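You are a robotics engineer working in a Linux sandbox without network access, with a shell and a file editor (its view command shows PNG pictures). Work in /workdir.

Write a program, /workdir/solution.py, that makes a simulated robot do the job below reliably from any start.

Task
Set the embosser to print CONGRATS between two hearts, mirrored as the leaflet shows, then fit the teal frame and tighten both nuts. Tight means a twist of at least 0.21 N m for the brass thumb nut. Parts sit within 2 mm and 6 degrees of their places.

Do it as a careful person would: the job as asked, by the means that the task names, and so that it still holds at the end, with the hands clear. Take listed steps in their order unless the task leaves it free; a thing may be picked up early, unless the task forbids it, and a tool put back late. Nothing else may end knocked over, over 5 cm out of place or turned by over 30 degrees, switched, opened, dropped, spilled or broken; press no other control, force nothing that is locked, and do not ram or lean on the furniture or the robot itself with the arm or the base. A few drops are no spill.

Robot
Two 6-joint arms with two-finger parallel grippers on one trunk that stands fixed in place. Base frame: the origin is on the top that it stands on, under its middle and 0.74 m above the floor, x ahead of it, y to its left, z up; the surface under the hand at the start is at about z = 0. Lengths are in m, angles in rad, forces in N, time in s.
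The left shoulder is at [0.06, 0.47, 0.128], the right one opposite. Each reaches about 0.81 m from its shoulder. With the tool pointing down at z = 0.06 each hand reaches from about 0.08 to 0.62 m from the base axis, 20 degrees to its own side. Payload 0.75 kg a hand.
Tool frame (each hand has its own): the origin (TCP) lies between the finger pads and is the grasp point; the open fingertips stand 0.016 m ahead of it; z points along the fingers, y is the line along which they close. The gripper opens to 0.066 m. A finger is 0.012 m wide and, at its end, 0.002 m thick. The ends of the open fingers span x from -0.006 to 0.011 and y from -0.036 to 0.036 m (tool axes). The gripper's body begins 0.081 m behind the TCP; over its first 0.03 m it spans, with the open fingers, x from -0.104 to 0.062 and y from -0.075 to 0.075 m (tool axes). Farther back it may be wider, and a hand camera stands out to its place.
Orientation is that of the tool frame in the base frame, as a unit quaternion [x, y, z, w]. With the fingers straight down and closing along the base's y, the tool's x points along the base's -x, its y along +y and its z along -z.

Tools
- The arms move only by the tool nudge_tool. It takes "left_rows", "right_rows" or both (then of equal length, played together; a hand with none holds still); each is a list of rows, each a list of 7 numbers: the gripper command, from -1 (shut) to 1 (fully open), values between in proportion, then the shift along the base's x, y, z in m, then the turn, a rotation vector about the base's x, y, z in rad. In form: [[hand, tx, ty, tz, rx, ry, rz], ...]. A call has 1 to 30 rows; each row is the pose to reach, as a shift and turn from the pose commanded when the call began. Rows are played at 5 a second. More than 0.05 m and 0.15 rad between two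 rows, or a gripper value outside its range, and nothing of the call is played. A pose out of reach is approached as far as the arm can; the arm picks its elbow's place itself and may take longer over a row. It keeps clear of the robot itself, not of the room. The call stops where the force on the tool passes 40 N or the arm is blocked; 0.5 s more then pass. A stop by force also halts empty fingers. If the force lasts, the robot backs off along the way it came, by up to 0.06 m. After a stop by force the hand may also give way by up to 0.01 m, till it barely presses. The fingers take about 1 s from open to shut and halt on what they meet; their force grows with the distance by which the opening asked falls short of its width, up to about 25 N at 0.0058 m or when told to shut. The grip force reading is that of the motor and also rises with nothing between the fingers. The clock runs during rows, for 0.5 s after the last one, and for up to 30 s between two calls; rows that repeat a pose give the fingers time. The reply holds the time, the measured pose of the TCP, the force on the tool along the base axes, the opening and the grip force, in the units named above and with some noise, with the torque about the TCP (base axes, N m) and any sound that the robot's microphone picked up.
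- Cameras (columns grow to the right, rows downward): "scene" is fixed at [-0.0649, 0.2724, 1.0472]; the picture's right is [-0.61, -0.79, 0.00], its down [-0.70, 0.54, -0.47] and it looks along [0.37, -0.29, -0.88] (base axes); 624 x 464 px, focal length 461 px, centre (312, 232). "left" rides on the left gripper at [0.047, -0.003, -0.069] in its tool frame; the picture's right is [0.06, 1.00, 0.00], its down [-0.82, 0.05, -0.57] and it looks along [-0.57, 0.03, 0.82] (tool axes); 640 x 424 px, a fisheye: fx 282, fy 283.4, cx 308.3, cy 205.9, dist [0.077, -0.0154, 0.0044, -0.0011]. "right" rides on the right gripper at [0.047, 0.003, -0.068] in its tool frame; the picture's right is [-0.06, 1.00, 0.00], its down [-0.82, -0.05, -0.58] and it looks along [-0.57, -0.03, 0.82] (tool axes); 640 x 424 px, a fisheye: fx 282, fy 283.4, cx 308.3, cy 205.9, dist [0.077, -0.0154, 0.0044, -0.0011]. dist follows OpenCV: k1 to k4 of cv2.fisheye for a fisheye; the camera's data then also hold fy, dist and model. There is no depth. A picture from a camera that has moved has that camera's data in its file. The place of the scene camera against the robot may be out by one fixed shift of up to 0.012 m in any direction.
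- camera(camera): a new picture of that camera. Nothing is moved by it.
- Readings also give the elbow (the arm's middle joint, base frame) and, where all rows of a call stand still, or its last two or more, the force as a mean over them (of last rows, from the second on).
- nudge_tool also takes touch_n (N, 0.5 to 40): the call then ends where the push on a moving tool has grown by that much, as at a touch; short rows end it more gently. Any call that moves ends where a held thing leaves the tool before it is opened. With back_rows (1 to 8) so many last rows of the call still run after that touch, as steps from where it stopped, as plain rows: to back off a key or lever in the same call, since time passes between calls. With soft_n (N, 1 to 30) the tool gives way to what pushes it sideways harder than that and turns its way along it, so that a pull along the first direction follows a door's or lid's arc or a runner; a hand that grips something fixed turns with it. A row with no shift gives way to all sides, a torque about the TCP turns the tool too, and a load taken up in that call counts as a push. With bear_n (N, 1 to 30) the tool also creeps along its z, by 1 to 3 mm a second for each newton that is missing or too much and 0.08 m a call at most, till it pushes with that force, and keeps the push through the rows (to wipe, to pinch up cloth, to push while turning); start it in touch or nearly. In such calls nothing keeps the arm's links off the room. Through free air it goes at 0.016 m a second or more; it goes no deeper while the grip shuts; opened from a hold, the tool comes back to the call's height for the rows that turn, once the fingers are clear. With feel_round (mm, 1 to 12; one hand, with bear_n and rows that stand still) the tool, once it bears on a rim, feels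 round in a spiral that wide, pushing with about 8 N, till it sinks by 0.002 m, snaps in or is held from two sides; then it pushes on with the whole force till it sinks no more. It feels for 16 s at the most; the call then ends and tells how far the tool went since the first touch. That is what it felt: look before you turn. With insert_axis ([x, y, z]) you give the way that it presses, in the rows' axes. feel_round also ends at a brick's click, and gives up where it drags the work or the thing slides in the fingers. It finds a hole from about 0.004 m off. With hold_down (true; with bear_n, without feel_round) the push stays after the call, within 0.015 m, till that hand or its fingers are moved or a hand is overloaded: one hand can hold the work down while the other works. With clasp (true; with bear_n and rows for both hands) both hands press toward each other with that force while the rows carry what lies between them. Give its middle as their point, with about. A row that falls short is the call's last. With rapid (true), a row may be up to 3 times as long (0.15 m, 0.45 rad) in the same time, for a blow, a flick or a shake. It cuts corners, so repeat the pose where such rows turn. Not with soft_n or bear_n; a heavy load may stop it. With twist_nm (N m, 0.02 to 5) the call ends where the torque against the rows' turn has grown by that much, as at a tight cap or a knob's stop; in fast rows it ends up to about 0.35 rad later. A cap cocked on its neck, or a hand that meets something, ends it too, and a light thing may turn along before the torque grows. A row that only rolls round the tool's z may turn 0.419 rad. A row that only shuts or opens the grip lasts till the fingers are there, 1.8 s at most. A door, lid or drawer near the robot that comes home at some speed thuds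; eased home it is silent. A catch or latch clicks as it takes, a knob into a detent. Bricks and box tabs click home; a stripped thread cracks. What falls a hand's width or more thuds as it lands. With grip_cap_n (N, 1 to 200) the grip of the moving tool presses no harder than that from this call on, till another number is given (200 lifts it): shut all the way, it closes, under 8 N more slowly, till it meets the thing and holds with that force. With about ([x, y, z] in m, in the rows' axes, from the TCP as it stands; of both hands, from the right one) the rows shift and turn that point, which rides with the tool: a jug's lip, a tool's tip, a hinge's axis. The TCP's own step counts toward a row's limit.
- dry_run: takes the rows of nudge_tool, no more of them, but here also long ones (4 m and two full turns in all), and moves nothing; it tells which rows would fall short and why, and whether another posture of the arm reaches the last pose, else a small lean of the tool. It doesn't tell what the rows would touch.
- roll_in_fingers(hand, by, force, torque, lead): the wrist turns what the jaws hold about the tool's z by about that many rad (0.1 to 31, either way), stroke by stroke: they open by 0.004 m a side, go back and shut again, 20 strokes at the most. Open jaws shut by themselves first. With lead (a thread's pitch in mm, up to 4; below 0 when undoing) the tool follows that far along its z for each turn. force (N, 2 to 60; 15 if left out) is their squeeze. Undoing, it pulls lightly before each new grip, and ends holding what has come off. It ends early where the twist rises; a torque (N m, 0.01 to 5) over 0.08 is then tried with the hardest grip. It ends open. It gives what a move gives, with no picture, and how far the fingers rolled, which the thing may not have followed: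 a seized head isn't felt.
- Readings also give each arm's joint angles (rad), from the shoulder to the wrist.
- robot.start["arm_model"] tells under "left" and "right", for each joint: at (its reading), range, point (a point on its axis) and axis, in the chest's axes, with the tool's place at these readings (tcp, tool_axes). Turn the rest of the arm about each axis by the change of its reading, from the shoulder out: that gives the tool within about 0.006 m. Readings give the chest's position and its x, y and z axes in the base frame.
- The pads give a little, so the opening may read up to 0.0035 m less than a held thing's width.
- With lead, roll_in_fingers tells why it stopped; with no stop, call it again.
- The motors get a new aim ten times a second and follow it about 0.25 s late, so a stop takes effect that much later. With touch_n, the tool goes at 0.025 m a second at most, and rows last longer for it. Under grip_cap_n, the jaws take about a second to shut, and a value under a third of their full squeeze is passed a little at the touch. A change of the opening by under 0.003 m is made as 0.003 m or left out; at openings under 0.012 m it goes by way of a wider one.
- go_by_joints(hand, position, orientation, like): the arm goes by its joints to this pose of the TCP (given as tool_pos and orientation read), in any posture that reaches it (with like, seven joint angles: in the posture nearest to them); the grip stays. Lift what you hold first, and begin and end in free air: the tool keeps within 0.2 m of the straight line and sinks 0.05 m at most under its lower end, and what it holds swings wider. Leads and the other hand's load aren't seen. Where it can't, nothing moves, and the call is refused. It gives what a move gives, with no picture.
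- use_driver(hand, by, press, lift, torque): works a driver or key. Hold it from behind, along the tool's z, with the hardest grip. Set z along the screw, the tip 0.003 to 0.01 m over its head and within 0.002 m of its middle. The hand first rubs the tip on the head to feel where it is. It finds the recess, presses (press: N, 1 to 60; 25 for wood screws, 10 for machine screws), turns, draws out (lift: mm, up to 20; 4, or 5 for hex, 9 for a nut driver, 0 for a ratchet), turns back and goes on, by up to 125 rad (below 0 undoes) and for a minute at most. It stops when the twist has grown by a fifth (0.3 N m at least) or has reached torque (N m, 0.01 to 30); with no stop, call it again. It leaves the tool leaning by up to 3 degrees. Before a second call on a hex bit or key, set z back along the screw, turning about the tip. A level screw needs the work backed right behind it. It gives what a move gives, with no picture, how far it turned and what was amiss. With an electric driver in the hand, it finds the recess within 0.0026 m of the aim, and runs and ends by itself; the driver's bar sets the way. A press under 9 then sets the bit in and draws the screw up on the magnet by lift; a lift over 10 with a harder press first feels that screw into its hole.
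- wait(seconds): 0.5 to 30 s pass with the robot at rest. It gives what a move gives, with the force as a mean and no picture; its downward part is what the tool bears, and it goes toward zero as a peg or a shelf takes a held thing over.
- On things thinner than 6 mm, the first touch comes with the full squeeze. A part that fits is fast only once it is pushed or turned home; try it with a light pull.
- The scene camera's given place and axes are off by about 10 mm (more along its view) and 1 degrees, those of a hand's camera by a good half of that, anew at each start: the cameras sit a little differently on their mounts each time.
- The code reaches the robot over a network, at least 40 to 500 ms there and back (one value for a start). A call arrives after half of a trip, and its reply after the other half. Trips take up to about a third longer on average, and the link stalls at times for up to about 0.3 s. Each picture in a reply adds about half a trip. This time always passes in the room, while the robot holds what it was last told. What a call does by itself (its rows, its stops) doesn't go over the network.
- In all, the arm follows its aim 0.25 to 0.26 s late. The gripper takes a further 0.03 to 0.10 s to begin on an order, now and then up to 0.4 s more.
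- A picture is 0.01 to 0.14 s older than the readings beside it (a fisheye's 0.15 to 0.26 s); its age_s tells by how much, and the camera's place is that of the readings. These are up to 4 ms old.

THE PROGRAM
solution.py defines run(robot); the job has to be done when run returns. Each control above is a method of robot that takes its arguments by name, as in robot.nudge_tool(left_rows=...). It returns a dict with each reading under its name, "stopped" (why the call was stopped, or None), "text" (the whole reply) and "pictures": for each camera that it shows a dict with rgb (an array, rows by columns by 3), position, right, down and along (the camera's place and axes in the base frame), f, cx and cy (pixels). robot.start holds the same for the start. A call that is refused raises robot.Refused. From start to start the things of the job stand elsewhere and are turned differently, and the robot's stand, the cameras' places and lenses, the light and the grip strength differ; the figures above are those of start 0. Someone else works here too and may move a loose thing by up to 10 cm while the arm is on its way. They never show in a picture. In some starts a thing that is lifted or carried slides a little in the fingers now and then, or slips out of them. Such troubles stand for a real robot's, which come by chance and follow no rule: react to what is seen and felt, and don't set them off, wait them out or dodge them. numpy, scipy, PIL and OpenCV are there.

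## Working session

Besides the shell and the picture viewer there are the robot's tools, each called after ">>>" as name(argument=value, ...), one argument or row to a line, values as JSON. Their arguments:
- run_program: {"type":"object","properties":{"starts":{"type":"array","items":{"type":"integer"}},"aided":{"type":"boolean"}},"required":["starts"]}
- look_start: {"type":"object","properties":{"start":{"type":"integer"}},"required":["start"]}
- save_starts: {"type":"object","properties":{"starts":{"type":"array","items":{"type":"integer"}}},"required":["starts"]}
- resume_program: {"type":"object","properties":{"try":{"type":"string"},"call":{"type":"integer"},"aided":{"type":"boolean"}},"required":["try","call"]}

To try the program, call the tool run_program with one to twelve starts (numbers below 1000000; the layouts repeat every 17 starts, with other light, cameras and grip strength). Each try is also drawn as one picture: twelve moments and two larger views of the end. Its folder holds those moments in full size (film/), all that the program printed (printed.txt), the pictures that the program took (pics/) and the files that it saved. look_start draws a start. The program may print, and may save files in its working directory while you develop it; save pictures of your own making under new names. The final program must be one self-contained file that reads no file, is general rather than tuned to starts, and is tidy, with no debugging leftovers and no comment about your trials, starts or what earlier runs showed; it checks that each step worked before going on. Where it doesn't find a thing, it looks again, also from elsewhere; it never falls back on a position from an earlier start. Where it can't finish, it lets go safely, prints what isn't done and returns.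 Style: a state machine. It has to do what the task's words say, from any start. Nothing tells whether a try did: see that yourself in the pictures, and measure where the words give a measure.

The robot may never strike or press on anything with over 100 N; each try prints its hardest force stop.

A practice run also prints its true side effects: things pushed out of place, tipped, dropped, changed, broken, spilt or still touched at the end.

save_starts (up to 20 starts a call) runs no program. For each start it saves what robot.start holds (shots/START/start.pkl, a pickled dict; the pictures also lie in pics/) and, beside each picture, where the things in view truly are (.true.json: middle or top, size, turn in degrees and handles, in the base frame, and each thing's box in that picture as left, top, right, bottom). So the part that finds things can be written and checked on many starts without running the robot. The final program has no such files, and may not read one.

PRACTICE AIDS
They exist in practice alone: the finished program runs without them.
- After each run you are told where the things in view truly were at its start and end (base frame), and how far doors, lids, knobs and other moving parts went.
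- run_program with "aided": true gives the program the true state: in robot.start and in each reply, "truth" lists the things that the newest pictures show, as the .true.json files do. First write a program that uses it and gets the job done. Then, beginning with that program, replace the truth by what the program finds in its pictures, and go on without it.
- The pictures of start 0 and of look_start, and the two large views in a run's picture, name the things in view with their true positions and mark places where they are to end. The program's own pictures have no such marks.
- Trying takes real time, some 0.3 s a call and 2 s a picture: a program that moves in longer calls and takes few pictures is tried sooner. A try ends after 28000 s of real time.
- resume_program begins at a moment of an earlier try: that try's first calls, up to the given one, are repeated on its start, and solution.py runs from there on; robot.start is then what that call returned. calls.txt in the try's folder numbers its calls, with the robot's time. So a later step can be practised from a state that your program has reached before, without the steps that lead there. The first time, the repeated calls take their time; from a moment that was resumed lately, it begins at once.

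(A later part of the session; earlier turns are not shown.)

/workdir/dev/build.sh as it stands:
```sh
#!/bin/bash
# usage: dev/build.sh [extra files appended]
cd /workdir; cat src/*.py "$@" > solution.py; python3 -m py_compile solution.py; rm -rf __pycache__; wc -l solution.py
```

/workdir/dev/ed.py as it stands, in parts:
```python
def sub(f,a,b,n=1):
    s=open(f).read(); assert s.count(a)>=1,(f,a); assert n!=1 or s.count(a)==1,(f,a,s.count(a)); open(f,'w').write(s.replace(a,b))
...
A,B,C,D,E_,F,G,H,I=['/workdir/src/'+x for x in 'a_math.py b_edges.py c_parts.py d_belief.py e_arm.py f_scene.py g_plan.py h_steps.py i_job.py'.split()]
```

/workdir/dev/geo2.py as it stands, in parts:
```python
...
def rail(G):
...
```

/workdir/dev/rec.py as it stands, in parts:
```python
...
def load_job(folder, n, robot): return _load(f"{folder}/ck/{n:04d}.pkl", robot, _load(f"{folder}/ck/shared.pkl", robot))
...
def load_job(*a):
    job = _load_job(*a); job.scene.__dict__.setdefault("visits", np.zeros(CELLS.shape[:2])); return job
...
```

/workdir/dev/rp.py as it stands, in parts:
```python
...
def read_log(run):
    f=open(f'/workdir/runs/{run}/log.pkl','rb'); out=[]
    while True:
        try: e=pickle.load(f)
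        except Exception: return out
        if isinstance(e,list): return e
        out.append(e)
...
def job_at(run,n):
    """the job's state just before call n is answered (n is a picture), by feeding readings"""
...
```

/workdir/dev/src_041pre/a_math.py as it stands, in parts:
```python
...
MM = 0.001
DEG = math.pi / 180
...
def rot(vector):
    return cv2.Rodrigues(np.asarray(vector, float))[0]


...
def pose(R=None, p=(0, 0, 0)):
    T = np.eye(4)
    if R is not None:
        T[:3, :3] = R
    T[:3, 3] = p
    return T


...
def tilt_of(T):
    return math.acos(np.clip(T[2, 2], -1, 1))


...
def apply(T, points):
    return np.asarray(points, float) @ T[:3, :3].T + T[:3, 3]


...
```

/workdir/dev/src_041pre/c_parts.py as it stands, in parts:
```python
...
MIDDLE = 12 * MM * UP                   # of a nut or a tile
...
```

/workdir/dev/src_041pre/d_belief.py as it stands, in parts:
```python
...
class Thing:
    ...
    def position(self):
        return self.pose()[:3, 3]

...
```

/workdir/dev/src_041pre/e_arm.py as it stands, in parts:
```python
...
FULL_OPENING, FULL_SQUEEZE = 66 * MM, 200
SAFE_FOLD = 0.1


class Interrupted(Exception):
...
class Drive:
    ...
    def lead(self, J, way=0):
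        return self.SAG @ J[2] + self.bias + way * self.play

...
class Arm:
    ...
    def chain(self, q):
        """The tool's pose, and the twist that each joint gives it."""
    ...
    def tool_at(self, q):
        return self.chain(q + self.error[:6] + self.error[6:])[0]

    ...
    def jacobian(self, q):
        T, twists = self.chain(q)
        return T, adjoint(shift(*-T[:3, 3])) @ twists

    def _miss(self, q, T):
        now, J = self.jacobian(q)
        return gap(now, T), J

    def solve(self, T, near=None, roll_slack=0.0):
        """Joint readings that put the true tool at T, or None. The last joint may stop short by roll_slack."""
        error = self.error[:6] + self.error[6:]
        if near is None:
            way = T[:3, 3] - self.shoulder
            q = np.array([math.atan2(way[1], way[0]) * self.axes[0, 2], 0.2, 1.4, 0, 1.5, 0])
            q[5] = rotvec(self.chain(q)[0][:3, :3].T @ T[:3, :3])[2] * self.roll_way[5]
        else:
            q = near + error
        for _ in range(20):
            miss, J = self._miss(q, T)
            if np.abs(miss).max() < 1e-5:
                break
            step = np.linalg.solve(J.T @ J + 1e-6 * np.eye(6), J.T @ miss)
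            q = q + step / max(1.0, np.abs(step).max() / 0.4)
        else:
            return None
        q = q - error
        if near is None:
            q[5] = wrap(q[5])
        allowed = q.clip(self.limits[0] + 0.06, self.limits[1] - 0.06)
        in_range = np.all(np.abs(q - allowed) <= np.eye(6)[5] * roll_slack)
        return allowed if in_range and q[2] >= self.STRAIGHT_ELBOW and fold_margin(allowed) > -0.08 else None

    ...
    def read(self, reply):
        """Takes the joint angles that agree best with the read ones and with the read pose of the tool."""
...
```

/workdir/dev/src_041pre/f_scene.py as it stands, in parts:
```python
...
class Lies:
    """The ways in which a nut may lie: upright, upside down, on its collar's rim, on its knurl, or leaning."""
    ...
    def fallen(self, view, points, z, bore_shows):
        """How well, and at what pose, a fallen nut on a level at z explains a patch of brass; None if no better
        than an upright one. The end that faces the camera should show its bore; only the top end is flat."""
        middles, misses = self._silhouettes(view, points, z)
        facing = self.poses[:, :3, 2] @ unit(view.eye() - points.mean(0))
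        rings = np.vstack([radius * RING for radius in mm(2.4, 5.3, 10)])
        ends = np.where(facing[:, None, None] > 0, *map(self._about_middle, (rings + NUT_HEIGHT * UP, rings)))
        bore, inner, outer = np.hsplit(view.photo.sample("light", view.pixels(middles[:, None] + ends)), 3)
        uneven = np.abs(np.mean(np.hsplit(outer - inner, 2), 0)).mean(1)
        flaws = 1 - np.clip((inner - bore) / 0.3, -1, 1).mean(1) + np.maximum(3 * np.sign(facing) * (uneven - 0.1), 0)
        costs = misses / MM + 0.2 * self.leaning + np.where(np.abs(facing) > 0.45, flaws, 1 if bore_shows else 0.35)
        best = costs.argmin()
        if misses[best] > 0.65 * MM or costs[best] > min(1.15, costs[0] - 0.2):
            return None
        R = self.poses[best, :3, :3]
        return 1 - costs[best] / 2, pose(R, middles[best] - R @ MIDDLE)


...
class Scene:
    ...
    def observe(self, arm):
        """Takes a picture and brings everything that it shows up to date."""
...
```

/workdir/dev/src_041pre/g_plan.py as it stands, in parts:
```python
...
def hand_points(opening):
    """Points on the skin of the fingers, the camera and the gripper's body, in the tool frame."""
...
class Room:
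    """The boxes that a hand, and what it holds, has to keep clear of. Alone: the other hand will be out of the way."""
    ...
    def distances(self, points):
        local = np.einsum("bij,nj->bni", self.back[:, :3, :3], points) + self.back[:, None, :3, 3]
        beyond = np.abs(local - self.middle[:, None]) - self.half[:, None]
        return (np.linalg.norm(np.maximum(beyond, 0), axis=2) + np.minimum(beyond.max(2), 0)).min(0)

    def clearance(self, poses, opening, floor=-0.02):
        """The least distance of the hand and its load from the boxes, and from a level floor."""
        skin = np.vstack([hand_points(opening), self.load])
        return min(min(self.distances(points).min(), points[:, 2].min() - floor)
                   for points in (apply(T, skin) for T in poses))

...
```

```bash
cd /workdir; cat dev/ed.py; cat dev/t77.py; cat dev/rec.py
```

```text
def sub(f,a,b,n=1):
    s=open(f).read(); assert s.count(a)>=1,(f,a); assert n!=1 or s.count(a)==1,(f,a,s.count(a)); open(f,'w').write(s.replace(a,b))
def between(f,a,z,b):
    s=open(f).read(); assert s.count(a)==1,(f,a,s.count(a)); i=s.index(a); j=s.index(z,i); open(f,'w').write(s[:i]+b+s[j:])
A,B,C,D,E_,F,G,H,I=['/workdir/src/'+x for x in 'a_math.py b_edges.py c_parts.py d_belief.py e_arm.py f_scene.py g_plan.py h_steps.py i_job.py'.split()]
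exec(open('/workdir/dev/lib.py').read())
class O: pass
def mk(d):
    rgb=cv2.imdecode(d['png'],1); L=lens_of({**d['pic'],'rgb':rgb}); v=View.__new__(View); v.photo=Photo(rgb,L); v.arm=O(); v.arm.lens=L; v.arm.camera=O(); v.arm.camera.pose=lambda:d['cam']; v.arm.camera.position=lambda:d['cam'][:3,3]; return v
S=Scene.__new__(Scene); S.parts=[]; S.nut_outline=nut_outline(); S.lies=Lies(); S.nut_lost=True; S.clutter=[]
if __name__=='__main__':
  for f in sys.argv[1:]:
    o=[]
    for i,d in enumerate(pickle.load(open(f,'rb'))):
        if d['at'][1]>.17: continue
        v=mk(d); ss=[S._read_nut(v,v.on_level(d['rays'],.012+z),z) for z in d['zs']]; ss=[s for s in ss if s]
        s=max(ss,key=lambda s:s.score+s.share,default=None)
        o.append(f"{i}:"+('-' if not s else 'U' if s.fit else '%d(%.2f,z%d)'%(round(tilt_of(s.pose)/DEG),s.score,apply(s.pose,MIDDLE)[2]*1e3)))
    print(' '.join(o))

# ---- development harness
import pickle, time, traceback, sys, os, io
np.set_printoptions(precision=1, suppress=True, linewidth=200)
class Recorder:
    def __init__(s, robot):
        s._r = robot; s.start = robot.start; s.Refused = robot.Refused; s.file = open("log.pkl", "wb"); s.note("start", {}, robot.start); s.t0 = time.time(); s.clock = 0; s.n = 0; s.now = robot.start.get("truth", [])
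    def __getattr__(s, name):
        f = getattr(s._r, name)
        def call(**k):
            r = f(**k); s.clock = r.get("clock", s.clock); s.n += 1; s.last = r
            c = dict(r); c["pictures"] = {n: {**p, "rgb": cv2.imencode(".png", p["rgb"])[1]} for n, p in r.get("pictures", {}).items()}
            s.note(name, k, c)
            if time.time() - s.t0 > LIMIT * 60: raise TimeoutError("dev time limit")
            if r.get("truth"): s.now = r["truth"]
            return r
        return call
    def note(s, *e): pickle.dump(e, s.file); s.file.flush()
    def save(s): s.file.close()
class _P(pickle.Pickler):
    def persistent_id(s, o):
        if isinstance(o, Recorder): return ("robot",)
        if isinstance(o, enum.Enum): return ("state", o.name)
        if isinstance(o, type) and globals().get(o.__name__) is o: return ("class", o.__name__)
        if id(o) in s.shared: return ("shared", s.shared[id(o)])
class _U(pickle.Unpickler):
    def persistent_load(s, p):
        return s.robot if p[0] == "robot" else State[p[1]] if p[0] == "state" else s.shared[p[1]] if p[0] == "shared" else globals()[p[1]]
def _shared(job): return [job.scene.glyphs, job.scene.templates, job.right.lens, job.left.lens] + [g.outline for g in job.scene.glyphs.values()]
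def _dump(o, name, shared=()):
    p = _P(open(name, "wb")); p.shared = {id(x): i for i, x in enumerate(shared)}; p.dump(o)
def _load(name, robot, shared=()):
    u = _U(open(name, "rb")); u.robot = robot; u.shared = shared; return u.load()
def load_job(folder, n, robot): return _load(f"{folder}/ck/{n:04d}.pkl", robot, _load(f"{folder}/ck/shared.pkl", robot))
LOG = None
def say(*a): print(*a, file=LOG, flush=True)
def instrument(robot):
    obs = Scene.observe
    def observe(s, arm):
        v = obs(s, arm)
        _dump(JOB, f"ck/p{robot.n:04d}.pkl", _shared(JOB)) if os.environ.get("CKPICS") else None
        say(f"   pic {robot.n}", arm.side, " ".join(f"{t.kind}:{f.count}/{len(f.error)}" + ("" if t in v.seen else "!") for t, f in v.attempts.items() if f), "parts", "".join(p.kind[0] if p not in v.seen else "[" + p.kind[0] + "]" for p in s.loose()),
            *(["held", pose_to_step(inv(JOB.grip.hold @ JOB.part.local) ) * 1e3] if JOB.holding() else []))
        return v
    Scene.observe = observe
    tj = Arm.turn_joints
    def turn_joints(s, step, joints):
        q = s.q; tj(s, step, joints)
        say(f"   turn {robot.n}", (step * 1e3)[joints], "got", (s.q - q) * 1e3, *(["at", pose_to_step(inv(JOB.place(0)) @ JOB.part.pose()) * 1e3] if JOB.holding() else []))
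    Arm.turn_joints = turn_joints
    sk = Job.stroke
    def stroke(s, turn, pace, squeeze, twist):
        at = (inv(s.arm.pose()) @ s.part.pose())[:3, 3] * 1e3; r = sk(s, turn, pace, squeeze, twist)
        t = [x for x in robot.now if "nut" in x["name"] and np.linalg.norm(np.array(x["centre"][:2]) - s.part.position()[:2]) < .04] + [x for x in robot.now if "rail" in x["name"]]
        say(f"   stroke {robot.n}", turn, twist, r, at, "h %.2f" % (s.height() * 1e3), *(["yaw", (t[0]["yaw"] - t[1]["yaw"]) % 360, t[0]["centre"][2], t[1]["centre"][:2], t[1]["yaw"]] if len(t) == 2 else []))
        return r
    Job.stroke = stroke
    for st in State:
        name = st.name.lower()
        if not hasattr(Job, name): continue
        def wrapped(s, f=getattr(Job, name), name=name):
            _dump(s, f"ck/{robot.n:04d}.pkl", _shared(s)) if not os.path.exists(f"ck/{robot.n:04d}.pkl") else None
            t = time.process_time(); say(f"{robot.n} t={robot.clock:.0f} {name}", s.step.name if s.step else "", s.arm.side)
            try: r = f(s)
            except Interrupted as e: say("   STOP", str(e)[:100]); raise
            if name == "choose" and r is State.APPROACH: say("   grip", s.grip.arm.side, s.part.position() * 1e3, "direct", s.grip.direct, "cost %.1f" % s.grip.cost, "open", s.grip.opening, "q", [round(float(x), 2) for x in s.grip.q], "cpu %.1f" % (time.process_time() - t))
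            if name == "grasp": say("   opening", s.arm.opening)
            if name == "verify": say("   done", bool(s.step.part), pose_to_step(inv(s.place(0)) @ s.part.pose()) * 1e3)
            return r
        setattr(Job, name, wrapped)
def run(robot):
    global JOB, LOG
    robot = Recorder(robot); os.makedirs("ck", exist_ok=True); LOG = open("trace.txt", "w")
    try:
        if RESUME: JOB = load_job(*RESUME, robot); robot.n = RESUME[1]
        else: JOB = Job(robot)
        _dump(_shared(JOB), "ck/shared.pkl"); instrument(robot)
        (globals().get("experiment") or Job.run)(JOB)
        print("errors", [a.error[:6] / DEG for a in JOB.scene.arms], "clock", robot.clock)
    except Exception: traceback.print_exc(file=sys.stdout)
    finally: robot.save()
RESUME = None; LIMIT = 75; cv2.setNumThreads(1)
_load_job = load_job
def load_job(*a):
    job = _load_job(*a); job.scene.__dict__.setdefault("visits", np.zeros(CELLS.shape[:2])); return job
_load_job2 = load_job
def load_job(*a):
    job = _load_job2(*a)
    for s in job.steps: s.__dict__.setdefault("screwed", False)
    return job
```

```bash
cd /workdir; dev/build.sh >/dev/null; time python3 dev/t77.py dev/nutsA.pkl dev/nutsB.pkl > /tmp/before.txt
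python3 - <<'E'
exec(open('dev/ed.py').read())
sub(F,"""        costs = misses / MM + 0.2 * self.leaning + np.where(np.abs(facing) > 0.45, flaws, 1 if bore_shows else 0.35)
""","""        plain = np.minimum(np.abs(facing) / 0.6, 1) ** 2
        costs = misses / MM + 0.2 * self.leaning + plain * flaws + (1 - plain) * (1 if bore_shows else 0.35)
""")
E
dev/build.sh >/dev/null; python3 dev/t77.py dev/nutsA.pkl dev/nutsB.pkl > /tmp/after.txt
python3 - <<'E'
a=open('/tmp/before.txt').read().split('\n'); b=open('/tmp/after.txt').read().split('\n')
for x,y in zip(a,b):
    x=x.split();y=y.split()
    print(len(x), sum('U' in t for t in x), sum('U' in t for t in y), [(p,q) for p,q in zip(x,y) if p.split('(')[0]!=q.split('(')[0]])
print([t for t in b[0].split()+b[1].split() if '(' in t])
E
```

```text
41 10 10 []
76 65 65 []
0 0 0 []
['0:46(0.62,z13)', '1:46(0.76,z13)', '2:46(0.91,z13)', '3:46(0.85,z13)', '4:46(0.69,z13)', '5:46(0.92,z13)', '6:46(0.89,z13)', '7:46(0.61,z13)', '8:46(0.79,z13)', '9:46(0.88,z13)', '10:46(0.62,z13)', '11:46(0.76,z13)', '12:46(0.91,z13)', '14:46(0.62,z13)', '15:46(0.66,z13)', '16:46(0.91,z13)', '17:46(0.78,z13)', '18:46(0.76,z13)', '19:180(0.85,z5)', '20:180(0.77,z5)', '21:180(0.47,z42)', '22:46(0.78,z44)', '23:162(0.48,z46)', '24:135(0.50,z44)', '25:135(0.61,z44)', '45:46(0.81,z13)', '46:90(0.69,z13)', '47:90(0.64,z13)', '48:90(0.61,z13)']
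real	0m9.666s
user	0m9.655s
sys	0m0.213s
```

```bash
cd /workdir; cat dev/rp.py; cat dev/lib.py; ls runs | tail -20; grep -n "pic 12[0-9]\|pic 13[0-9]" -A1 runs/040_start104/trace.txt | head -40
```

```text
import re
exec(open('/workdir/dev/lib.py').read()); exec(open('/workdir/dev/rec.py').read())
def read_log(run):
    f=open(f'/workdir/runs/{run}/log.pkl','rb'); out=[]
    while True:
        try: e=pickle.load(f)
        except Exception: return out
        if isinstance(e,list): return e
        out.append(e)
class Done(BaseException): pass
class Replay(Recorder):
    class Refused(Exception): pass
    def __init__(s, run, n=0, stop=10**9):
        s.log=read_log(run); s.start=s.log[0][2]; s.stop=stop; s.clock=0; s.now=[]
        m=re.findall(r'^RESUME *= *\(.*, *(\d+)\)',open(f'/workdir/runs/{run}/solution.py').read(),re.M); s.base=int(m[-1]) if m else 0; s.n=n
    def entry(s,n):
        name,k,r=s.log[n-s.base]; r=dict(r); r['pictures']={c:{**p,'rgb':cv2.imdecode(p['rgb'],1)} for c,p in r['pictures'].items()}; return name,k,r
    def __getattr__(s,name):
        def call(**k):
            s.n+=1
            if s.n>s.stop or s.n-s.base>=len(s.log): raise Done()
            nm,_,r=s.entry(s.n); assert nm==name,(s.n,nm,name); s.clock=r.get('clock',s.clock); s.now=r.get('truth',s.now); return r
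        return call
def job_at(run,n):
    """the job's state just before call n is answered (n is a picture), by feeding readings"""
    cks=sorted(int(f[:4]) for f in os.listdir(f'/workdir/runs/{run}/ck') if f[0] in '01'); k=max(c for c in cks if c<n)
    R=REP.get(run) or REP.setdefault(run,Replay(run)); R.n=k; job=load_job(f'/workdir/runs/{run}',k,R)
    for i in range(k+1,n):
        nm,kw,r=R.entry(i); R.n=i
        if nm=='camera': R.n=i-1; job.scene.observe(job.right if kw['camera']=='right' else job.left)
        else:
            for a in job.scene.arms: a.read(r) if a.side+'_rows' in kw or kw.get('hand')==a.side else None
    R.n=n-1
    return job,R,(job.right if R.entry(n)[1]['camera']=='right' else job.left)
REP={}
def show(run,n,sc=3,box=None,draw=True):
    job,R,arm=job_at(run,n); v=job.scene.observe(arm); im=big(R.entry(n)[2]['pictures'][arm.side]['rgb'],sc)
    if draw:
        for t,f in v.attempts.items(): drawfit(im,arm.lens,f,sc,{'rail':(255,128,0),'frame':(0,255,255)}.get(t.kind,(0,255,0)))
    if box: im=im[box[1]*sc:box[3]*sc,box[0]*sc:box[2]*sc].copy()
    return label(im,f'{run} {n}'),job,v
if __name__=='__main__':
    run=sys.argv[1]; sc=int(sys.argv[2]); box=eval(sys.argv[3]); cols=int(sys.argv[4])
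    sheet([show(run,abs(int(n)),sc,box,int(n)>0)[0] for n in sys.argv[5:]],cols,'/workdir/dev/a.png')
import glob,os,json,pickle,sys
exec(''.join(open(f).read() for f in sorted(glob.glob('/workdir/src/*.py'))))
np.set_printoptions(precision=3,suppress=True,linewidth=190)
_L={}
def lens_of(p):
    k=(p['f'],p['cx'],p['cy'])
    if k not in _L: _L[k]=Lens(p)
    return _L[k]
def camT(p): return pose(orthonormal([p['right'],p['down'],p['along']]),p['position'])
def toolT(r,h): return pose(Rotation.from_quat(r[h+'_orientation']).as_matrix(),r[h+'_tool_pos'])
def loadpic(f):
    d=json.load(open(f[:-4]+'.json')); d['rgb']=cv2.imread(f)[:,:,::-1].copy(); return d
def big(rgb,sc): return cv2.resize(np.ascontiguousarray(rgb[:,:,::-1]),None,fx=sc,fy=sc,interpolation=cv2.INTER_CUBIC)
def dots(im,uv,col,sc,r=1):
    for u in np.atleast_2d(uv):
        if np.all(np.abs(u)<5000): cv2.circle(im,tuple(np.round(((u+.5)*sc-.5)*16).astype(int).tolist()),r*16,col,-1,cv2.LINE_AA,4)
def drawfit(im,lens,fit,sc,col=(0,255,0)):
    if fit is None: return
    uv=lens.project(apply(fit.T,fit.rows[:,:3])); dots(im,uv[fit.error<1],col,sc,2); dots(im,uv[fit.error>=1],col,sc,3); dots(im,uv[fit.error>=1],(0,0,255),sc,2)
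def sheet(ims,cols,name):
    ims=list(ims); H=max(i.shape[0] for i in ims); W=max(i.shape[1] for i in ims)
    ims=[np.pad(i,((0,H-i.shape[0]),(0,W-i.shape[1]),(0,0))) for i in ims]
    while len(ims)%cols: ims.append(np.zeros_like(ims[0]))
    cv2.imwrite(name,np.vstack([np.hstack(ims[k:k+cols]) for k in range(0,len(ims),cols)]))
def label(im,t,y=15,col=(0,255,255)): cv2.putText(im,str(t),(4,y),0,.5,col,1,cv2.LINE_AA); return im
def nominal_mount(h):
    return pose(Rotation.from_euler('xyz',[-35.08,0,86.55 if h=='left' else 93.45],True).as_matrix(),[.0471,-.0026 if h=='left' else .0026,-.0684])
037_start108
037_start109
037_start110
037_start111
037_start112
037_start113
038_start101
038_start109
038_start113
038_start96
039_start100
039_start101
039_start109
039_start113
039_start62
039_start69
040_start102
040_start104
040_start105
040_start110
106:   pic 121 left  parts C♥EAT♥POGRS[N]
107-121 t=347 choose the right nut left
--
110:   pic 124 right rail:96/97 frame:199/206 parts C♥EAT♥PO[G]RSN[n]
111-124 t=359 choose the right nut right
--
115:   pic 129 left  parts C♥EAT♥POGRSN[n]
116-129 t=377 choose the right nut left
--
120:   pic 132 left  parts [C]♥EAT♥POGRSN[n]
121-132 t=382 grasp the right nut left
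```

```bash
cd /workdir; cat > dev/t80.py <<'E'
exec(open('/workdir/dev/rp.py').read().split("if __name__")[0])
of=Lies.fallen
def f(s,v,p,z,b):
    r=of(s,v,p,z,b)
    print('   z',round(z,3),b,r and (round(r[0],2),round(tilt_of(r[1])/DEG),round(math.atan2(r[1][1,2],r[1][0,2])/DEG),(apply(r[1],MIDDLE)*1e3).round())); return r
for n in (124,129,132):
    job,R,arm=job_at('040_start104',n); Lies.fallen=f; print(n); job.scene.observe(arm); Lies.fallen=of
    print([ (t['name'],t['centre'],{k:v for k,v in t.items() if k in('tilt','yaw','size')}) for t in R.now if 'nut' in t['name']])
E
python3 dev/t80.py
```

```text
124
   z 0.0 False (np.float64(0.72), 90, 150, array([295., -33.,  14.]))
[('brass thumb nut', [0.505, 0.053, 0.009], {'size': [0.028, 0.028, 0.018], 'yaw': -86.0, 'tilt': 0}), ('brass thumb nut', [0.295, -0.042, 0.014], {'size': [0.028, 0.028, 0.018], 'yaw': -117.0, 'tilt': 90})]
129
   z 0.0 False (np.float64(0.59), 90, 150, array([300., -34.,  14.]))
[('brass thumb nut', [0.505, 0.053, 0.009], {'size': [0.028, 0.028, 0.018], 'yaw': -86.0, 'tilt': 0}), ('brass thumb nut', [0.295, -0.042, 0.014], {'size': [0.028, 0.028, 0.018], 'yaw': -117.0, 'tilt': 90})]
132
   z 0.0 False (np.float64(0.57), 90, 150, array([300., -34.,  14.]))
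[('brass thumb nut', [0.505, 0.053, 0.009], {'size': [0.028, 0.028, 0.018], 'yaw': -86.0, 'tilt': 0}), ('brass thumb nut', [0.295, -0.042, 0.014], {'size': [0.028, 0.028, 0.018], 'yaw': -117.0, 'tilt': 90})]
```

```bash
cd /workdir; cat /tmp/q.py; sed -n 1,60p runs/040_start105/trace.txt | cut -c1-200 | tail -25; cat dev/x14.py; grep -n "def finger_hulls" -A22 src/c_parts.py
```

```text
exec(open('/workdir/dev/rp.py').read().split("if __name__")[0])
np.set_printoptions(precision=3)
run=sys.argv[1]; side=sys.argv[2]; L=read_log(run)
for n in range(int(sys.argv[3]),int(sys.argv[4])+1):
    nm,k,r=L[n]
    if nm=='nudge_tool' and side+'_rows' in k: print(n,len(k[side+'_rows']),np.array(r[side+'_tool_pos']),r[side+'_opening'],np.round(r[side+'_joint angles'],2),r[side+'_wrist_force'],r['stopped'], [l[:160] for l in r['text'].split('\n') if 'reach' in l or 'short' in l])
    else: print(n,nm)
52 t=119 approach the right nut right
   NUT 55 tilt 46 score 0.73 [ 221.8 -142.5   13.7] true ([0.22, -0.143, 0.012], 46)
   pic 55 right rail:74/91 frame:16/20! parts ♥AEO♥SRCPTGN[n]
55 t=124 grasp the right nut right
   STOP stopped in row 7 (right hand): the held thing left the tool; the commanded pose is now the measured 
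   recover stopped in row 7 (right hand): the held thing left the tool; the commanded pose is now the measured one
59 t=134 recover the right nut right
   NUT 63 tilt 46 score 0.87 [ 218.9 -172.1   13.7] true ([0.218, -0.169, 0.012], 46)
   pic 63 right rail:95/120 frame:50/65 parts ♥A[E][O]♥SRCPTGN[n]
63 t=139 choose the right nut right
   grip right [ 215.9 -164.     5.3] direct False cost 12.3 open 0.046 q [1.04, 0.15, 2.11, 0.06, 0.9, 2.35] cpu 0.1
63 t=139 approach the right nut right
   NUT 66 tilt 46 score 0.72 [ 218.9 -171.6   13.7] true ([0.218, -0.169, 0.012], 46)
   pic 66 right rail:37/38 parts [♥]A[E]O[♥]SRCPTGN[n]
66 t=146 grasp the right nut right
   opening 0.0266
70 t=156 choose the right nut right
70 t=156 relay the right nut right
   pic 72 right rail:123/149 frame:123/163 parts ♥AEO♥SRCPTGN held [-0.5  0.  -0.   0.  -0.2 -0. ]
76 t=170 choose the right nut right
76 t=170 search the right nut right
   NUT 78 tilt 0 score 0.98 [183.7 -63.5  12.8] true ([0.184, -0.062, 0.009], 0)
   pic 78 right rail:137/145 frame:122/144 parts [♥]AEO[♥][S]RCPTGN[n]
78 t=175 choose the right nut right
   grip right [183.8 -63.5   0. ] direct True cost 0.0 open 0.046 q [1.24, 0.41, 1.73, 0.06, 1.03, 1.32] cpu 1.4
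def run_until(job, test):
    while not test():
        try: job.state = getattr(job, job.state.name.lower())()
        except (Interrupted, job.robot.Refused) as reason:
            say("   recover", reason); job.state = State.RECOVER
        if job.state in (State.FINISH, State.DONE): raise RuntimeError(job.trouble)
def true_nut(job):
    t = [t for t in job.robot.now if "thumb nut" in t["name"] and t["centre"][1] < -0.02]
    return t[0] if t else None
def experiment(job):
    sc = job.scene; rng = np.random.default_rng(int(abs(job.robot.start["right_tool_pos"][0]) * 1e4 + job.robot.start["left_tool_pos"][0] * 1e5))
    run_until(job, lambda: job.surveyed)
    job.row_checked = True; log = []
    for i, s in enumerate(job.steps): s.done = i != 11
    Job.missing = lambda s: [] if [p for p in sc.loose() if p.kind == "nut" and p.position()[1] < -0.02] else ["nut"]
    note = Scene._note
    def _note(s, view, sg):
        if sg.kind == "nut":
            if sg.pose[1, 3] > -0.02: return None
            t = true_nut(job); say("   NUT", job.robot.n, "tilt %.0f score %.2f" % (tilt_of(sg.pose) / DEG, sg.score), apply(sg.pose, MIDDLE) * 1e3, "true", t and (t["centre"], t.get("tilt")))
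        return note(s, view, sg)
    Scene._note = _note
    for p in sc.loose():
        if p.kind == "nut" and p.position()[1] > -0.02: sc.parts.remove(p)
    grasp = Job.grasp
    def g(s):
        t = true_nut(job); log.append("%.0f/%s" % (tilt_of(s.part.pose()) / DEG, t and t.get("tilt"))); return grasp(s)
    Job.grasp = g
    job.state = State.CHOOSE; home = None
    for cycle in range(CYCLES + 1):
        t0 = job.robot.clock; job.mishaps = 0
        if job.step: job.step.tries = 0
        try: run_until(job, lambda: job.state is State.CARRY)
        except RuntimeError as e: log.append(f"FAIL {e}"); break
        log.append("ok%.0fs |" % (job.robot.clock - t0))
        if cycle == CYCLES: break
        arm, part = job.arm, job.part; sc.observe(arm); room = job.room()
        for k in range(600):
            a = rng.uniform(0, 6.3); lean = rng.choice([50, 90, 90, 100, 100]) * DEG
            T = flat(rng.uniform(.2, .42), rng.uniform(-.42, -.1), a, 0.05 if lean < 1 else 0.095) @ pose(rot(Y_AXIS * -lean)) @ DOWN
            if room.distances(T[None, :3, 3] * (1, 1, 0.1))[0] < 0.055 - k * 5e-5: continue
            q = arm.solve(T)
            if q is not None and fold_margin(q) > .15 and room.clearance([T], 0.05, 0.0) > 0.012: break
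            q = None
        try:
            if q is not None: job.travel(arm, q)
            at = part.position(); arm.set_opening(0.05); say("DROP", job.robot.n, lean / DEG, at * 1e3)
        except Interrupted as e: log.append("stop " + str(e)[:40])
        job.state = State.RECOVER
    print(" ".join(log))
CYCLES = 4
108:def finger_hulls(opening):
109-    """Corner points of convex pieces that cover the fingers, in the tool frame."""
110-    pieces = (((-0.5, 0, 16), (10, 2, 16), (19, 22, -29), (-21, 6, -42)),
111-              ((19, 22, -29), (28, 35, -50), (28, 8, -50), (21, 6, -37), (-21, 6, -42), (-23, 7, -58), (25, 9, -65)))
112-    return [(mm(*piece) + opening / 2 * Y_AXIS) * (1, s, 1) for piece in pieces for s in (-1, 1)]
113-
114-
115-def arc(x, y, a, b, first, last):
116-    angles = np.linspace(first, last, 40) * DEG
117-    return list(zip(x + a * np.cos(angles), y + b * np.sin(angles)))
118-
119-
120-def bowl(width, bottom):
121-    return [(-4, -6), (-4, 6)] + arc(0.8, (6 + bottom) / 2, width, (6 - bottom) / 2, 90, -90) + [(-4, bottom)]
122-
123-
124-HEART = arc(3.55, 2.77, 3.55, 3.55, -46, 172) + arc(-3.55, 2.77, 3.55, 3.55, 8, 226) + [(0, -5.7)]
125-STROKES = {                             # middle lines in mm, as the letters print
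126-    "♥": [],
127-    "A": [[(-5, -6), (0, 5.9), (5, -6)], [(-3.5, -2.6), (3.5, -2.6)]],
128-    "C": [arc(0.4, 0, 5.2, 6, 45, 315)],
129-    "E": [[(4, 6), (-4, 6), (-4, -6), (4, -6)], [(-4, 0), (3, 0)]],
130-    "G": [arc(0, 0, 4.9, 5.9, 52, 348) + [(0.8, -1.25)]],
```

```bash
cd /workdir; sed -n 18,36p runs/040_start105/trace.txt | cut -c1-200; python3 /tmp/q.py 040_start105 right 38 50; cat > dev/t81.py <<'E'
exec(open('/workdir/dev/rp.py').read().split("if __name__")[0])
np.set_printoptions(precision=3)
run='040_start105'
job,R,arm=job_at(run,43) if False else (None,None,None)
L=read_log(run)
for n in range(38,56):
    nm,k,r=L[n]
    if r.get('truth'): print(n,nm,[(t['name'],t['centre'],t['yaw']) for t in r['truth'] if 'rail' in t['name'] or 'frame' in t['name']])
E
python3 dev/t81.py
```

```text
32 t=71 choose  left
   grip right [ 615.3 -377.6   -0. ] direct True cost 0.2 open 0.046 q [0.13, 0.88, 0.87, 0.07, 1.42, 1.27] cpu 0.9
32 t=71 approach the right nut left
   NUT 36 tilt 0 score 0.93 [ 616.1 -376.9   12.5] true ([0.613, -0.379, 0.009], 0)
   pic 36 right  parts ♥AEO♥SRCP[T][n]GN
36 t=84 grasp the right nut right
   opening 0.0265
42 t=96 choose the right nut right
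   pic 43 right nut:46/54 parts ♥AEO♥SRCP[T]GN held [ 0.1 -0.1  0.   0.6  1.8 -0. ]
DROP 46 50.0 [ 214.5 -149.4   32.6]
46 t=108 recover the right nut right
   pic 50 right rail:123/127 frame:94/138 parts ♥AE[O][♥]SRCPTGN
50 t=113 choose the right nut right
50 t=113 search the right nut right
   NUT 52 tilt 46 score 0.87 [ 221.8 -142.1   13.7] true ([0.22, -0.143, 0.012], 46)
   pic 52 right rail:156/159 frame:181/201 parts [♥]AE[O][♥][S]RCPTGN[n]
52 t=119 choose the right nut right
   grip right [ 217.4 -149.6    5.3] direct False cost 12.1 open 0.046 q [1.08, 0.24, 1.98, 0.06, 0.95, 0.12] cpu 0.1
52 t=119 approach the right nut right
38 2 [ 0.614 -0.386  0.02 ] 0.0461 [0.13 0.88 0.   0.87 0.07 1.42 1.27] [-13.7, -0.7, 0.1] None []
39 2 [ 0.614 -0.385  0.02 ] 0.0461 [0.13 0.88 0.   0.86 0.07 1.42 1.27] [-17.7, -3.0, -0.4] None []
40 2 [ 0.613 -0.385  0.019] 0.0461 [0.13 0.89 0.   0.86 0.07 1.42 1.27] [-7.8, -2.1, 0.8] None []
41 2 [ 0.613 -0.385  0.018] 0.0265 [0.13 0.89 0.   0.86 0.07 1.43 1.27] [-3.0, -0.8, 1.4] None []
42 9 [ 0.613 -0.385  0.059] 0.0265 [0.13 0.87 0.   0.76 0.06 1.55 1.27] [-0.9, 1.1, -5.7] None []
43 camera
44 30 [ 0.176 -0.21   0.067] 0.0265 [ 1.37  0.43  0.    1.79 -0.32  1.74  2.78] [1.9, 9.5, -3.6] None []
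45 9 [ 0.206 -0.146  0.047] 0.0265 [ 1.34  0.65  0.    1.46 -0.36  1.83  2.71] [-3.8, -10.8, 0.3] None []
46 2 [ 0.207 -0.146  0.047] 0.0504 [ 1.34  0.65  0.    1.46 -0.36  1.83  2.71] [-2.3, -6.1, 1.0] None []
47 2 [ 0.207 -0.146  0.047] 0.0 [ 1.34  0.65  0.    1.46 -0.36  1.83  2.71] [-2.9, -10.2, 1.0] None []
48 2 [ 0.207 -0.145  0.047] 0.0456 [ 1.34  0.65  0.    1.46 -0.36  1.83  2.71] [-1.9, -4.4, 0.9] None []
49 9 [ 0.208 -0.146  0.09 ] 0.0456 [ 1.34  0.59  0.    1.42 -0.38  1.93  2.66] [-0.4, -1.3, -3.8] None []
50 camera
38 nudge_tool [('embosser rail', [0.401, -0.125, 0.021], -90.0), ('clamp frame', [0.5, -0.161, 0.005], -93.0)]
39 nudge_tool [('embosser rail', [0.401, -0.125, 0.021], -90.0), ('clamp frame', [0.5, -0.161, 0.005], -93.0)]
40 nudge_tool [('embosser rail', [0.401, -0.125, 0.021], -90.0), ('clamp frame', [0.5, -0.161, 0.005], -93.0)]
41 nudge_tool [('embosser rail', [0.401, -0.125, 0.021], -90.0), ('clamp frame', [0.5, -0.161, 0.005], -93.0)]
42 nudge_tool [('embosser rail', [0.401, -0.125, 0.021], -90.0), ('clamp frame', [0.5, -0.161, 0.005], -93.0)]
43 camera [('embosser rail', [0.401, -0.125, 0.021], -90.0), ('clamp frame', [0.5, -0.161, 0.005], -93.0)]
44 nudge_tool [('embosser rail', [0.398, -0.125, 0.021], -91.0), ('clamp frame', [0.5, -0.161, 0.005], -93.0)]
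45 nudge_tool [('embosser rail', [0.398, -0.125, 0.021], -91.0), ('clamp frame', [0.5, -0.161, 0.005], -93.0)]
46 nudge_tool [('embosser rail', [0.398, -0.125, 0.021], -91.0), ('clamp frame', [0.5, -0.161, 0.005], -93.0)]
47 nudge_tool [('embosser rail', [0.398, -0.125, 0.021], -91.0), ('clamp frame', [0.5, -0.161, 0.005], -93.0)]
48 nudge_tool [('embosser rail', [0.398, -0.125, 0.021], -91.0), ('clamp frame', [0.5, -0.161, 0.005], -93.0)]
49 nudge_tool [('embosser rail', [0.398, -0.125, 0.021], -91.0), ('clamp frame', [0.5, -0.161, 0.005], -93.0)]
50 camera [('embosser rail', [0.398, -0.125, 0.021], -91.0), ('clamp frame', [0.5, -0.161, 0.005], -93.0)]
51 nudge_tool [('embosser rail', [0.398, -0.125, 0.021], -91.0), ('clamp frame', [0.5, -0.161, 0.005], -93.0)]
52 camera [('embosser rail', [0.398, -0.125, 0.021], -91.0), ('clamp frame', [0.5, -0.161, 0.005], -93.0)]
53 nudge_tool [('embosser rail', [0.398, -0.125, 0.021], -91.0), ('clamp frame', [0.5, -0.161, 0.005], -93.0)]
54 nudge_tool [('embosser rail', [0.398, -0.125, 0.021], -91.0), ('clamp frame', [0.5, -0.161, 0.005], -93.0)]
55 camera [('embosser rail', [0.398, -0.125, 0.021], -91.0), ('clamp frame', [0.5, -0.161, 0.005], -93.0)]
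```

```bash
cd /workdir; cat > dev/t81.py <<'E'
exec(open('/workdir/dev/rp.py').read().split("if __name__")[0])
np.set_printoptions(precision=3)
run='040_start105'
job,R,arm=job_at(run,43); job.scene.observe(arm)
job0=load_job('/workdir/runs/'+run,42,R); arm.aim=job0.right.aim
L=read_log(run)
room=Room(job.scene,arm); base=arm.chain(arm.aim)[0]; q=arm.aim.copy()
print('rail',job.scene.rail.position(), 'err',arm.error[:6]/DEG)
for row in L[44][1]['right_rows']:
    T=pose(rot(row[4:])@base[:3,:3],base[:3,3]+row[1:4])
    for _ in range(10):
        m,J=arm._miss(q,T); q=q+np.linalg.solve(J,m)
    qq=q-arm.drive.lead(arm.jacobian(q)[1]); Tt=arm.tool_at(qq)
    skin=apply(Tt,np.vstack([hand_points(.028),room.load]))
    print(Tt[:3,3],'lean %.0f'%(math.acos(-Tt[2,2])/DEG),'clear %.1f'%(room.clearance([Tt],.028)*1e3),'low %.0f'%(skin[:,2].min()*1e3), skin[room.distances(skin).argmin()])
E
python3 dev/t81.py
```

```text
rail [ 0.401 -0.125  0.   ] err [ 1.622 -0.125 -0.002 -3.734 -1.527 -3.14 ]
[ 0.612 -0.383  0.064] lean 1 clear 14.9 low 45 [ 0.633 -0.49   0.145]
[ 0.6   -0.385  0.067] lean 1 clear 19.4 low 48 [ 0.621 -0.492  0.148]
[ 0.584 -0.387  0.07 ] lean 1 clear 21.9 low 51 [ 0.633 -0.32   0.15 ]
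[ 0.566 -0.39   0.072] lean 1 clear 28.9 low 53 [ 0.615 -0.323  0.152]
[ 0.555 -0.392  0.072] lean 1 clear 29.5 low 53 [ 0.557 -0.403  0.053]
[ 0.549 -0.393  0.073] lean 1 clear 30.1 low 53 [ 0.555 -0.402  0.053]
[ 0.547 -0.393  0.073] lean 1 clear 30.3 low 53 [ 0.553 -0.403  0.054]
[ 0.542 -0.384  0.072] lean 1 clear 34.8 low 52 [ 0.547 -0.394  0.053]
[ 0.534 -0.372  0.07 ] lean 3 clear 39.8 low 50 [ 0.586 -0.303  0.147]
[ 0.521 -0.353  0.067] lean 5 clear 35.3 low 47 [ 0.592 -0.314  0.142]
[ 0.507 -0.336  0.065] lean 7 clear 33.6 low 44 [ 0.512 -0.321  0.044]
[ 0.493 -0.32   0.063] lean 9 clear 31.0 low 41 [ 0.497 -0.306  0.041]
[ 0.478 -0.305  0.061] lean 11 clear 28.6 low 39 [ 0.483 -0.292  0.039]
[ 0.463 -0.291  0.059] lean 13 clear 24.6 low 37 [ 0.444 -0.287  0.041]
[ 0.446 -0.277  0.058] lean 15 clear 16.9 low 35 [ 0.434 -0.264  0.037]
[ 0.428 -0.264  0.056] lean 17 clear 1.0 low 33 [ 0.408 -0.267  0.04 ]
[ 0.409 -0.252  0.055] lean 19 clear -0.5 low 32 [ 0.4   -0.268  0.042]
[ 0.391 -0.241  0.055] lean 22 clear 9.0 low 31 [ 0.393 -0.257  0.04 ]
[ 0.372 -0.232  0.055] lean 24 clear 10.0 low 30 [ 0.377 -0.225  0.03 ]
[ 0.353 -0.223  0.055] lean 26 clear 17.0 low 29 [ 0.362 -0.222  0.032]
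[ 0.331 -0.216  0.055] lean 29 clear 32.5 low 29 [ 0.321 -0.209  0.031]
[ 0.31  -0.21   0.056] lean 32 clear 21.6 low 30 [ 0.305 -0.203  0.03 ]
[ 0.289 -0.205  0.057] lean 34 clear 18.6 low 31 [ 0.302 -0.195  0.039]
[ 0.269 -0.202  0.059] lean 37 clear 26.3 low 32 [ 0.285 -0.186  0.046]
[ 0.247 -0.2    0.061] lean 40 clear 40.9 low 34 [ 0.268 -0.171  0.057]
[ 0.225 -0.199  0.064] lean 43 clear 51.9 low 37 [ 0.219 -0.22   0.057]
[ 0.203 -0.2    0.068] lean 46 clear 53.9 low 41 [ 0.199 -0.221  0.061]
[ 0.19  -0.201  0.07 ] lean 49 clear 57.2 low 43 [ 0.193 -0.223  0.066]
[ 0.183 -0.202  0.072] lean 50 clear 46.3 low 45 [ 0.071 -0.038  0.17 ]
[ 0.181 -0.202  0.072] lean 50 clear 42.4 low 45 [ 0.067 -0.039  0.169]
```

```bash
cd /workdir; python3 /tmp/q.py 040_start104 left 235 244; grep -l "robot's body" runs/03[5-7]*/trace.txt runs/03[5-7]*/printed.txt 2>/dev/null; python3 - <<'E'
exec(open('/workdir/dev/rp.py').read().split("if __name__")[0])
import glob
# least plan distance of shoulder->tool line from the trunk axis over past full runs
for run in sorted(glob.glob('/workdir/runs/037_*'))[:12]:
    L=read_log(os.path.basename(run)); best=(9,)
    for n,(nm,k,r) in enumerate(L):
        for side,sy in (('left',.47),('right',-.47)):
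            if side+'_tool_pos' not in r: continue
            a=np.array([.06,sy]); b=np.array(r[side+'_tool_pos'][:2]); t=np.clip(-a@(b-a)/((b-a)@(b-a)),0,1); d=np.linalg.norm(a+t*(b-a))
            best=min(best,(round(d,3),side,n,tuple(b)))
    print(run[-8:],best[:3],np.array(best[3]).round(3).tolist())
E
```

```text
235 camera
236 nudge_tool
237 30 [ 0.295 -0.127  0.169] 0.0403 [1.18 0.64 0.   0.94 0.06 0.95 1.99] [-5.5, 11.4, -1.8] None []
238 18 [-0.008 -0.27   0.077] 0.0403 [1.65 1.06 0.   0.56 0.09 0.65 2.79] [2.7, 19.6, 0.4] None []
239 camera
240 30 [-0.022 -0.136  0.104] 0.0403 [1.69 0.6  0.   1.2  0.08 0.81 2.01] [-1.4, -12.4, -0.4] None ["left hand out of reach, approached as far as the arm can: row 10 (row 10: the arm would meet the robot's body; short by 0.009 m and 0.052 rad)"]
241 2 [-0.022 -0.135  0.104] 0.0462 [1.69 0.59 0.   1.21 0.08 0.81 2.01] [-1.1, -9.6, -2.2] None []
242 camera
243 30 [-0.023 -0.135  0.104] 0.0462 [1.69 0.59 0.   1.21 0.08 0.81 2.  ] [-1.3, -12.7, -0.3] None ["left hand out of reach, approached as far as the arm can: row 1 (row 1: the arm would meet the robot's body; short by 0.01 m and 0.0 rad)"]
244 2 [-0.023 -0.134  0.104] 0.0462 [1.69 0.59 0.   1.21 0.08 0.81 2.  ] [-2.2, -12.8, -0.2] None []
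start102 (np.float64(0.099), 'left', 276) [0.1, -0.004]
start103 (np.float64(0.148), 'right', 123) [0.162, 0.06]
start104 (np.float64(0.163), 'left', 35) [0.116, 0.115]
start105 (np.float64(0.175), 'left', 31) [0.125, 0.123]
start106 (np.float64(0.104), 'right', 160) [0.039, -0.097]
start107 (np.float64(0.174), 'left', 33) [0.118, 0.128]
start108 (np.float64(0.159), 'right', 275) [0.174, 0.053]
start109 (np.float64(0.105), 'left', 487) [0.011, 0.105]
start110 (np.float64(0.141), 'right', 130) [0.162, 0.106]
start111 (np.float64(0.17), 'left', 31) [0.116, 0.124]
start112 (np.float64(0.167), 'left', 37) [0.107, 0.128]
start113 (np.float64(0.102), 'right', 406) [0.037, -0.095]
```

```bash
cd /workdir; python3 - <<'E'
exec(open('dev/ed.py').read())
sub(E_,"""        error = self.error[:6] + self.error[6:]
        if near is None:
            way = T[:3, 3] - self.shoulder
            q = np.array""","""        error, way = self.error[:6] + self.error[6:], T[:3, 3] - self.shoulder
        if np.linalg.norm(np.linspace(self.shoulder, T[:3, 3], 20)[:, :2], axis=1).min() < TRUNK_BERTH:
            return None
        if near is None:
            q = np.array""")
sub(E_,"SAFE_FOLD = 0.1\n","SAFE_FOLD = 0.1\nTRUNK_BERTH = 0.08                          # how near the base axis an arm may pass\n")
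E
grep -n "stroke" runs/037_start108/trace.txt | cut -c1-110 | head -70
```

```text
316:   stroke 346 3.0 0.1 False [ 0.  -0.2 20.1] h 5.80
318:   stroke 351 3.0 0.1 False [ 0.1  0.7 20. ] h 5.26
320:   stroke 356 3.0 0.1 False [ 0.7  0.6 20.3] h 4.78
322:   stroke 360 3.0 0.1 False [ 1.  -1.2 19.1] h 4.33
324:   stroke 365 3.0 0.1 False [ 0.  -0.9 19.7] h 3.84
326:   stroke 369 3.0 0.1 False [-0.6 -0.8 20.4] h 3.33
328:   stroke 373 3.0 0.1 False [-0.5 -0.8 21.2] h 2.93
330:   stroke 378 3.0 0.1 False [ 0.6  1.  20.5] h 2.48
332:   stroke 382 3.0 0.1 False [-0.2 -0.4 20.5] h 2.02
334:   stroke 386 3.0 0.1 False [-0.5 -0.7 20.5] h 1.59
336:   stroke 391 3.0 0.1 False [-0.6 -0.4 20.6] h 1.14
338:   stroke 395 2.2 0.1 False [ 0.9  0.5 20.9] h 0.87
340:   stroke 400 2.2 0.1 False [-0.1  0.6 20. ] h 0.51
342:   stroke 405 2.2 0.1 True [-0.3 -1.  20.3] h 0.45
345:   stroke 410 0.6 0.4 False [ 2.8 -0.6 19.5] h 0.37
347:   stroke 414 0.6 0.4 False [ 3.2  0.9 19.3] h 0.41
349:   stroke 419 0.6 0.4 False [ 1.  -0.2 19.2] h 0.40
351:   stroke 424 0.6 0.4 False [ 0.7  0.9 19.6] h 0.45
353:   stroke 429 0.6 0.4 False [ 1.9  0.4 20.8] h 0.42
355:   stroke 434 0.6 0.4 False [ 0.5 -0.5 19.1] h 0.38
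357:   stroke 438 0.6 0.4 False [ 0.8  0.5 19.2] h 0.43
359:   stroke 442 0.6 0.28 True [ 2.3  0.6 19.4] h 0.43
393:   stroke 486 3.0 0.1 False [ 0.9 -0.5 18.6] h 4.28
395:   stroke 490 3.0 0.1 False [ 0.2 -0.1 20.5] h 3.41
397:   stroke 496 3.0 0.1 False [ 0.5 -0.9 19.4] h 2.56
399:   stroke 503 3.0 0.1 False [-0.2 -0.9 18.7] h 1.77
401:   stroke 508 3.0 0.1 False [-0.4 -1.2 18.8] h 1.03
403:   stroke 512 2.2 0.1 False [ 1.  -0.3 19.8] h 0.43
405:   stroke 517 2.2 0.1 False [ 0.5  0.1 19. ] h -0.13
407:   stroke 522 2.2 0.1 False [ 0.  -1.3 20. ] h -0.30
409:   stroke 527 2.2 0.1 False [-0.2 -0.5 19.7] h -0.53
411:   stroke 532 2.2 0.1 False [-0.2 -1.2 18.9] h -0.71
413:   stroke 536 2.2 0.1 False [ 0.2 -0.2 20.2] h -0.99
415:   stroke 541 2.2 0.1 False [ 0.  -0.  19.8] h -1.17
417:   stroke 546 2.2 0.1 False [ 0.  -1.2 19.1] h -1.34
419:   stroke 551 2.2 0.1 False [ 0.3  0.3 19.8] h -1.57
421:   stroke 556 2.2 0.1 False [-0.3 -0.5 20.3] h -1.78
423:   stroke 561 2.2 0.1 True [ 0.1  0.3 20.2] h -1.94
426:   stroke 567 0.6 0.4 False [ 1.4  0.3 21.9] h -2.09
428:   stroke 572 0.6 0.4 False [ 1.6  0.1 18.9] h -2.14
430:   stroke 576 0.6 0.4 False [ 1.1  0.1 20.6] h -2.43
432:   stroke 581 0.6 0.4 False [ 2.4  0.7 19.1] h -2.38
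434:   stroke 587 0.6 0.4 False [ 1.  -1.1 21.2] h -2.62
436:   stroke 592 0.6 0.4 False [ 1.4 -1.1 20.1] h -2.91
438:   stroke 597 0.6 0.4 False [ 2.2 -1.1 19.6] h -2.80
440:   stroke 605 0.6 0.28 True [ 1.3 -0.9 22.9] h -2.82
```

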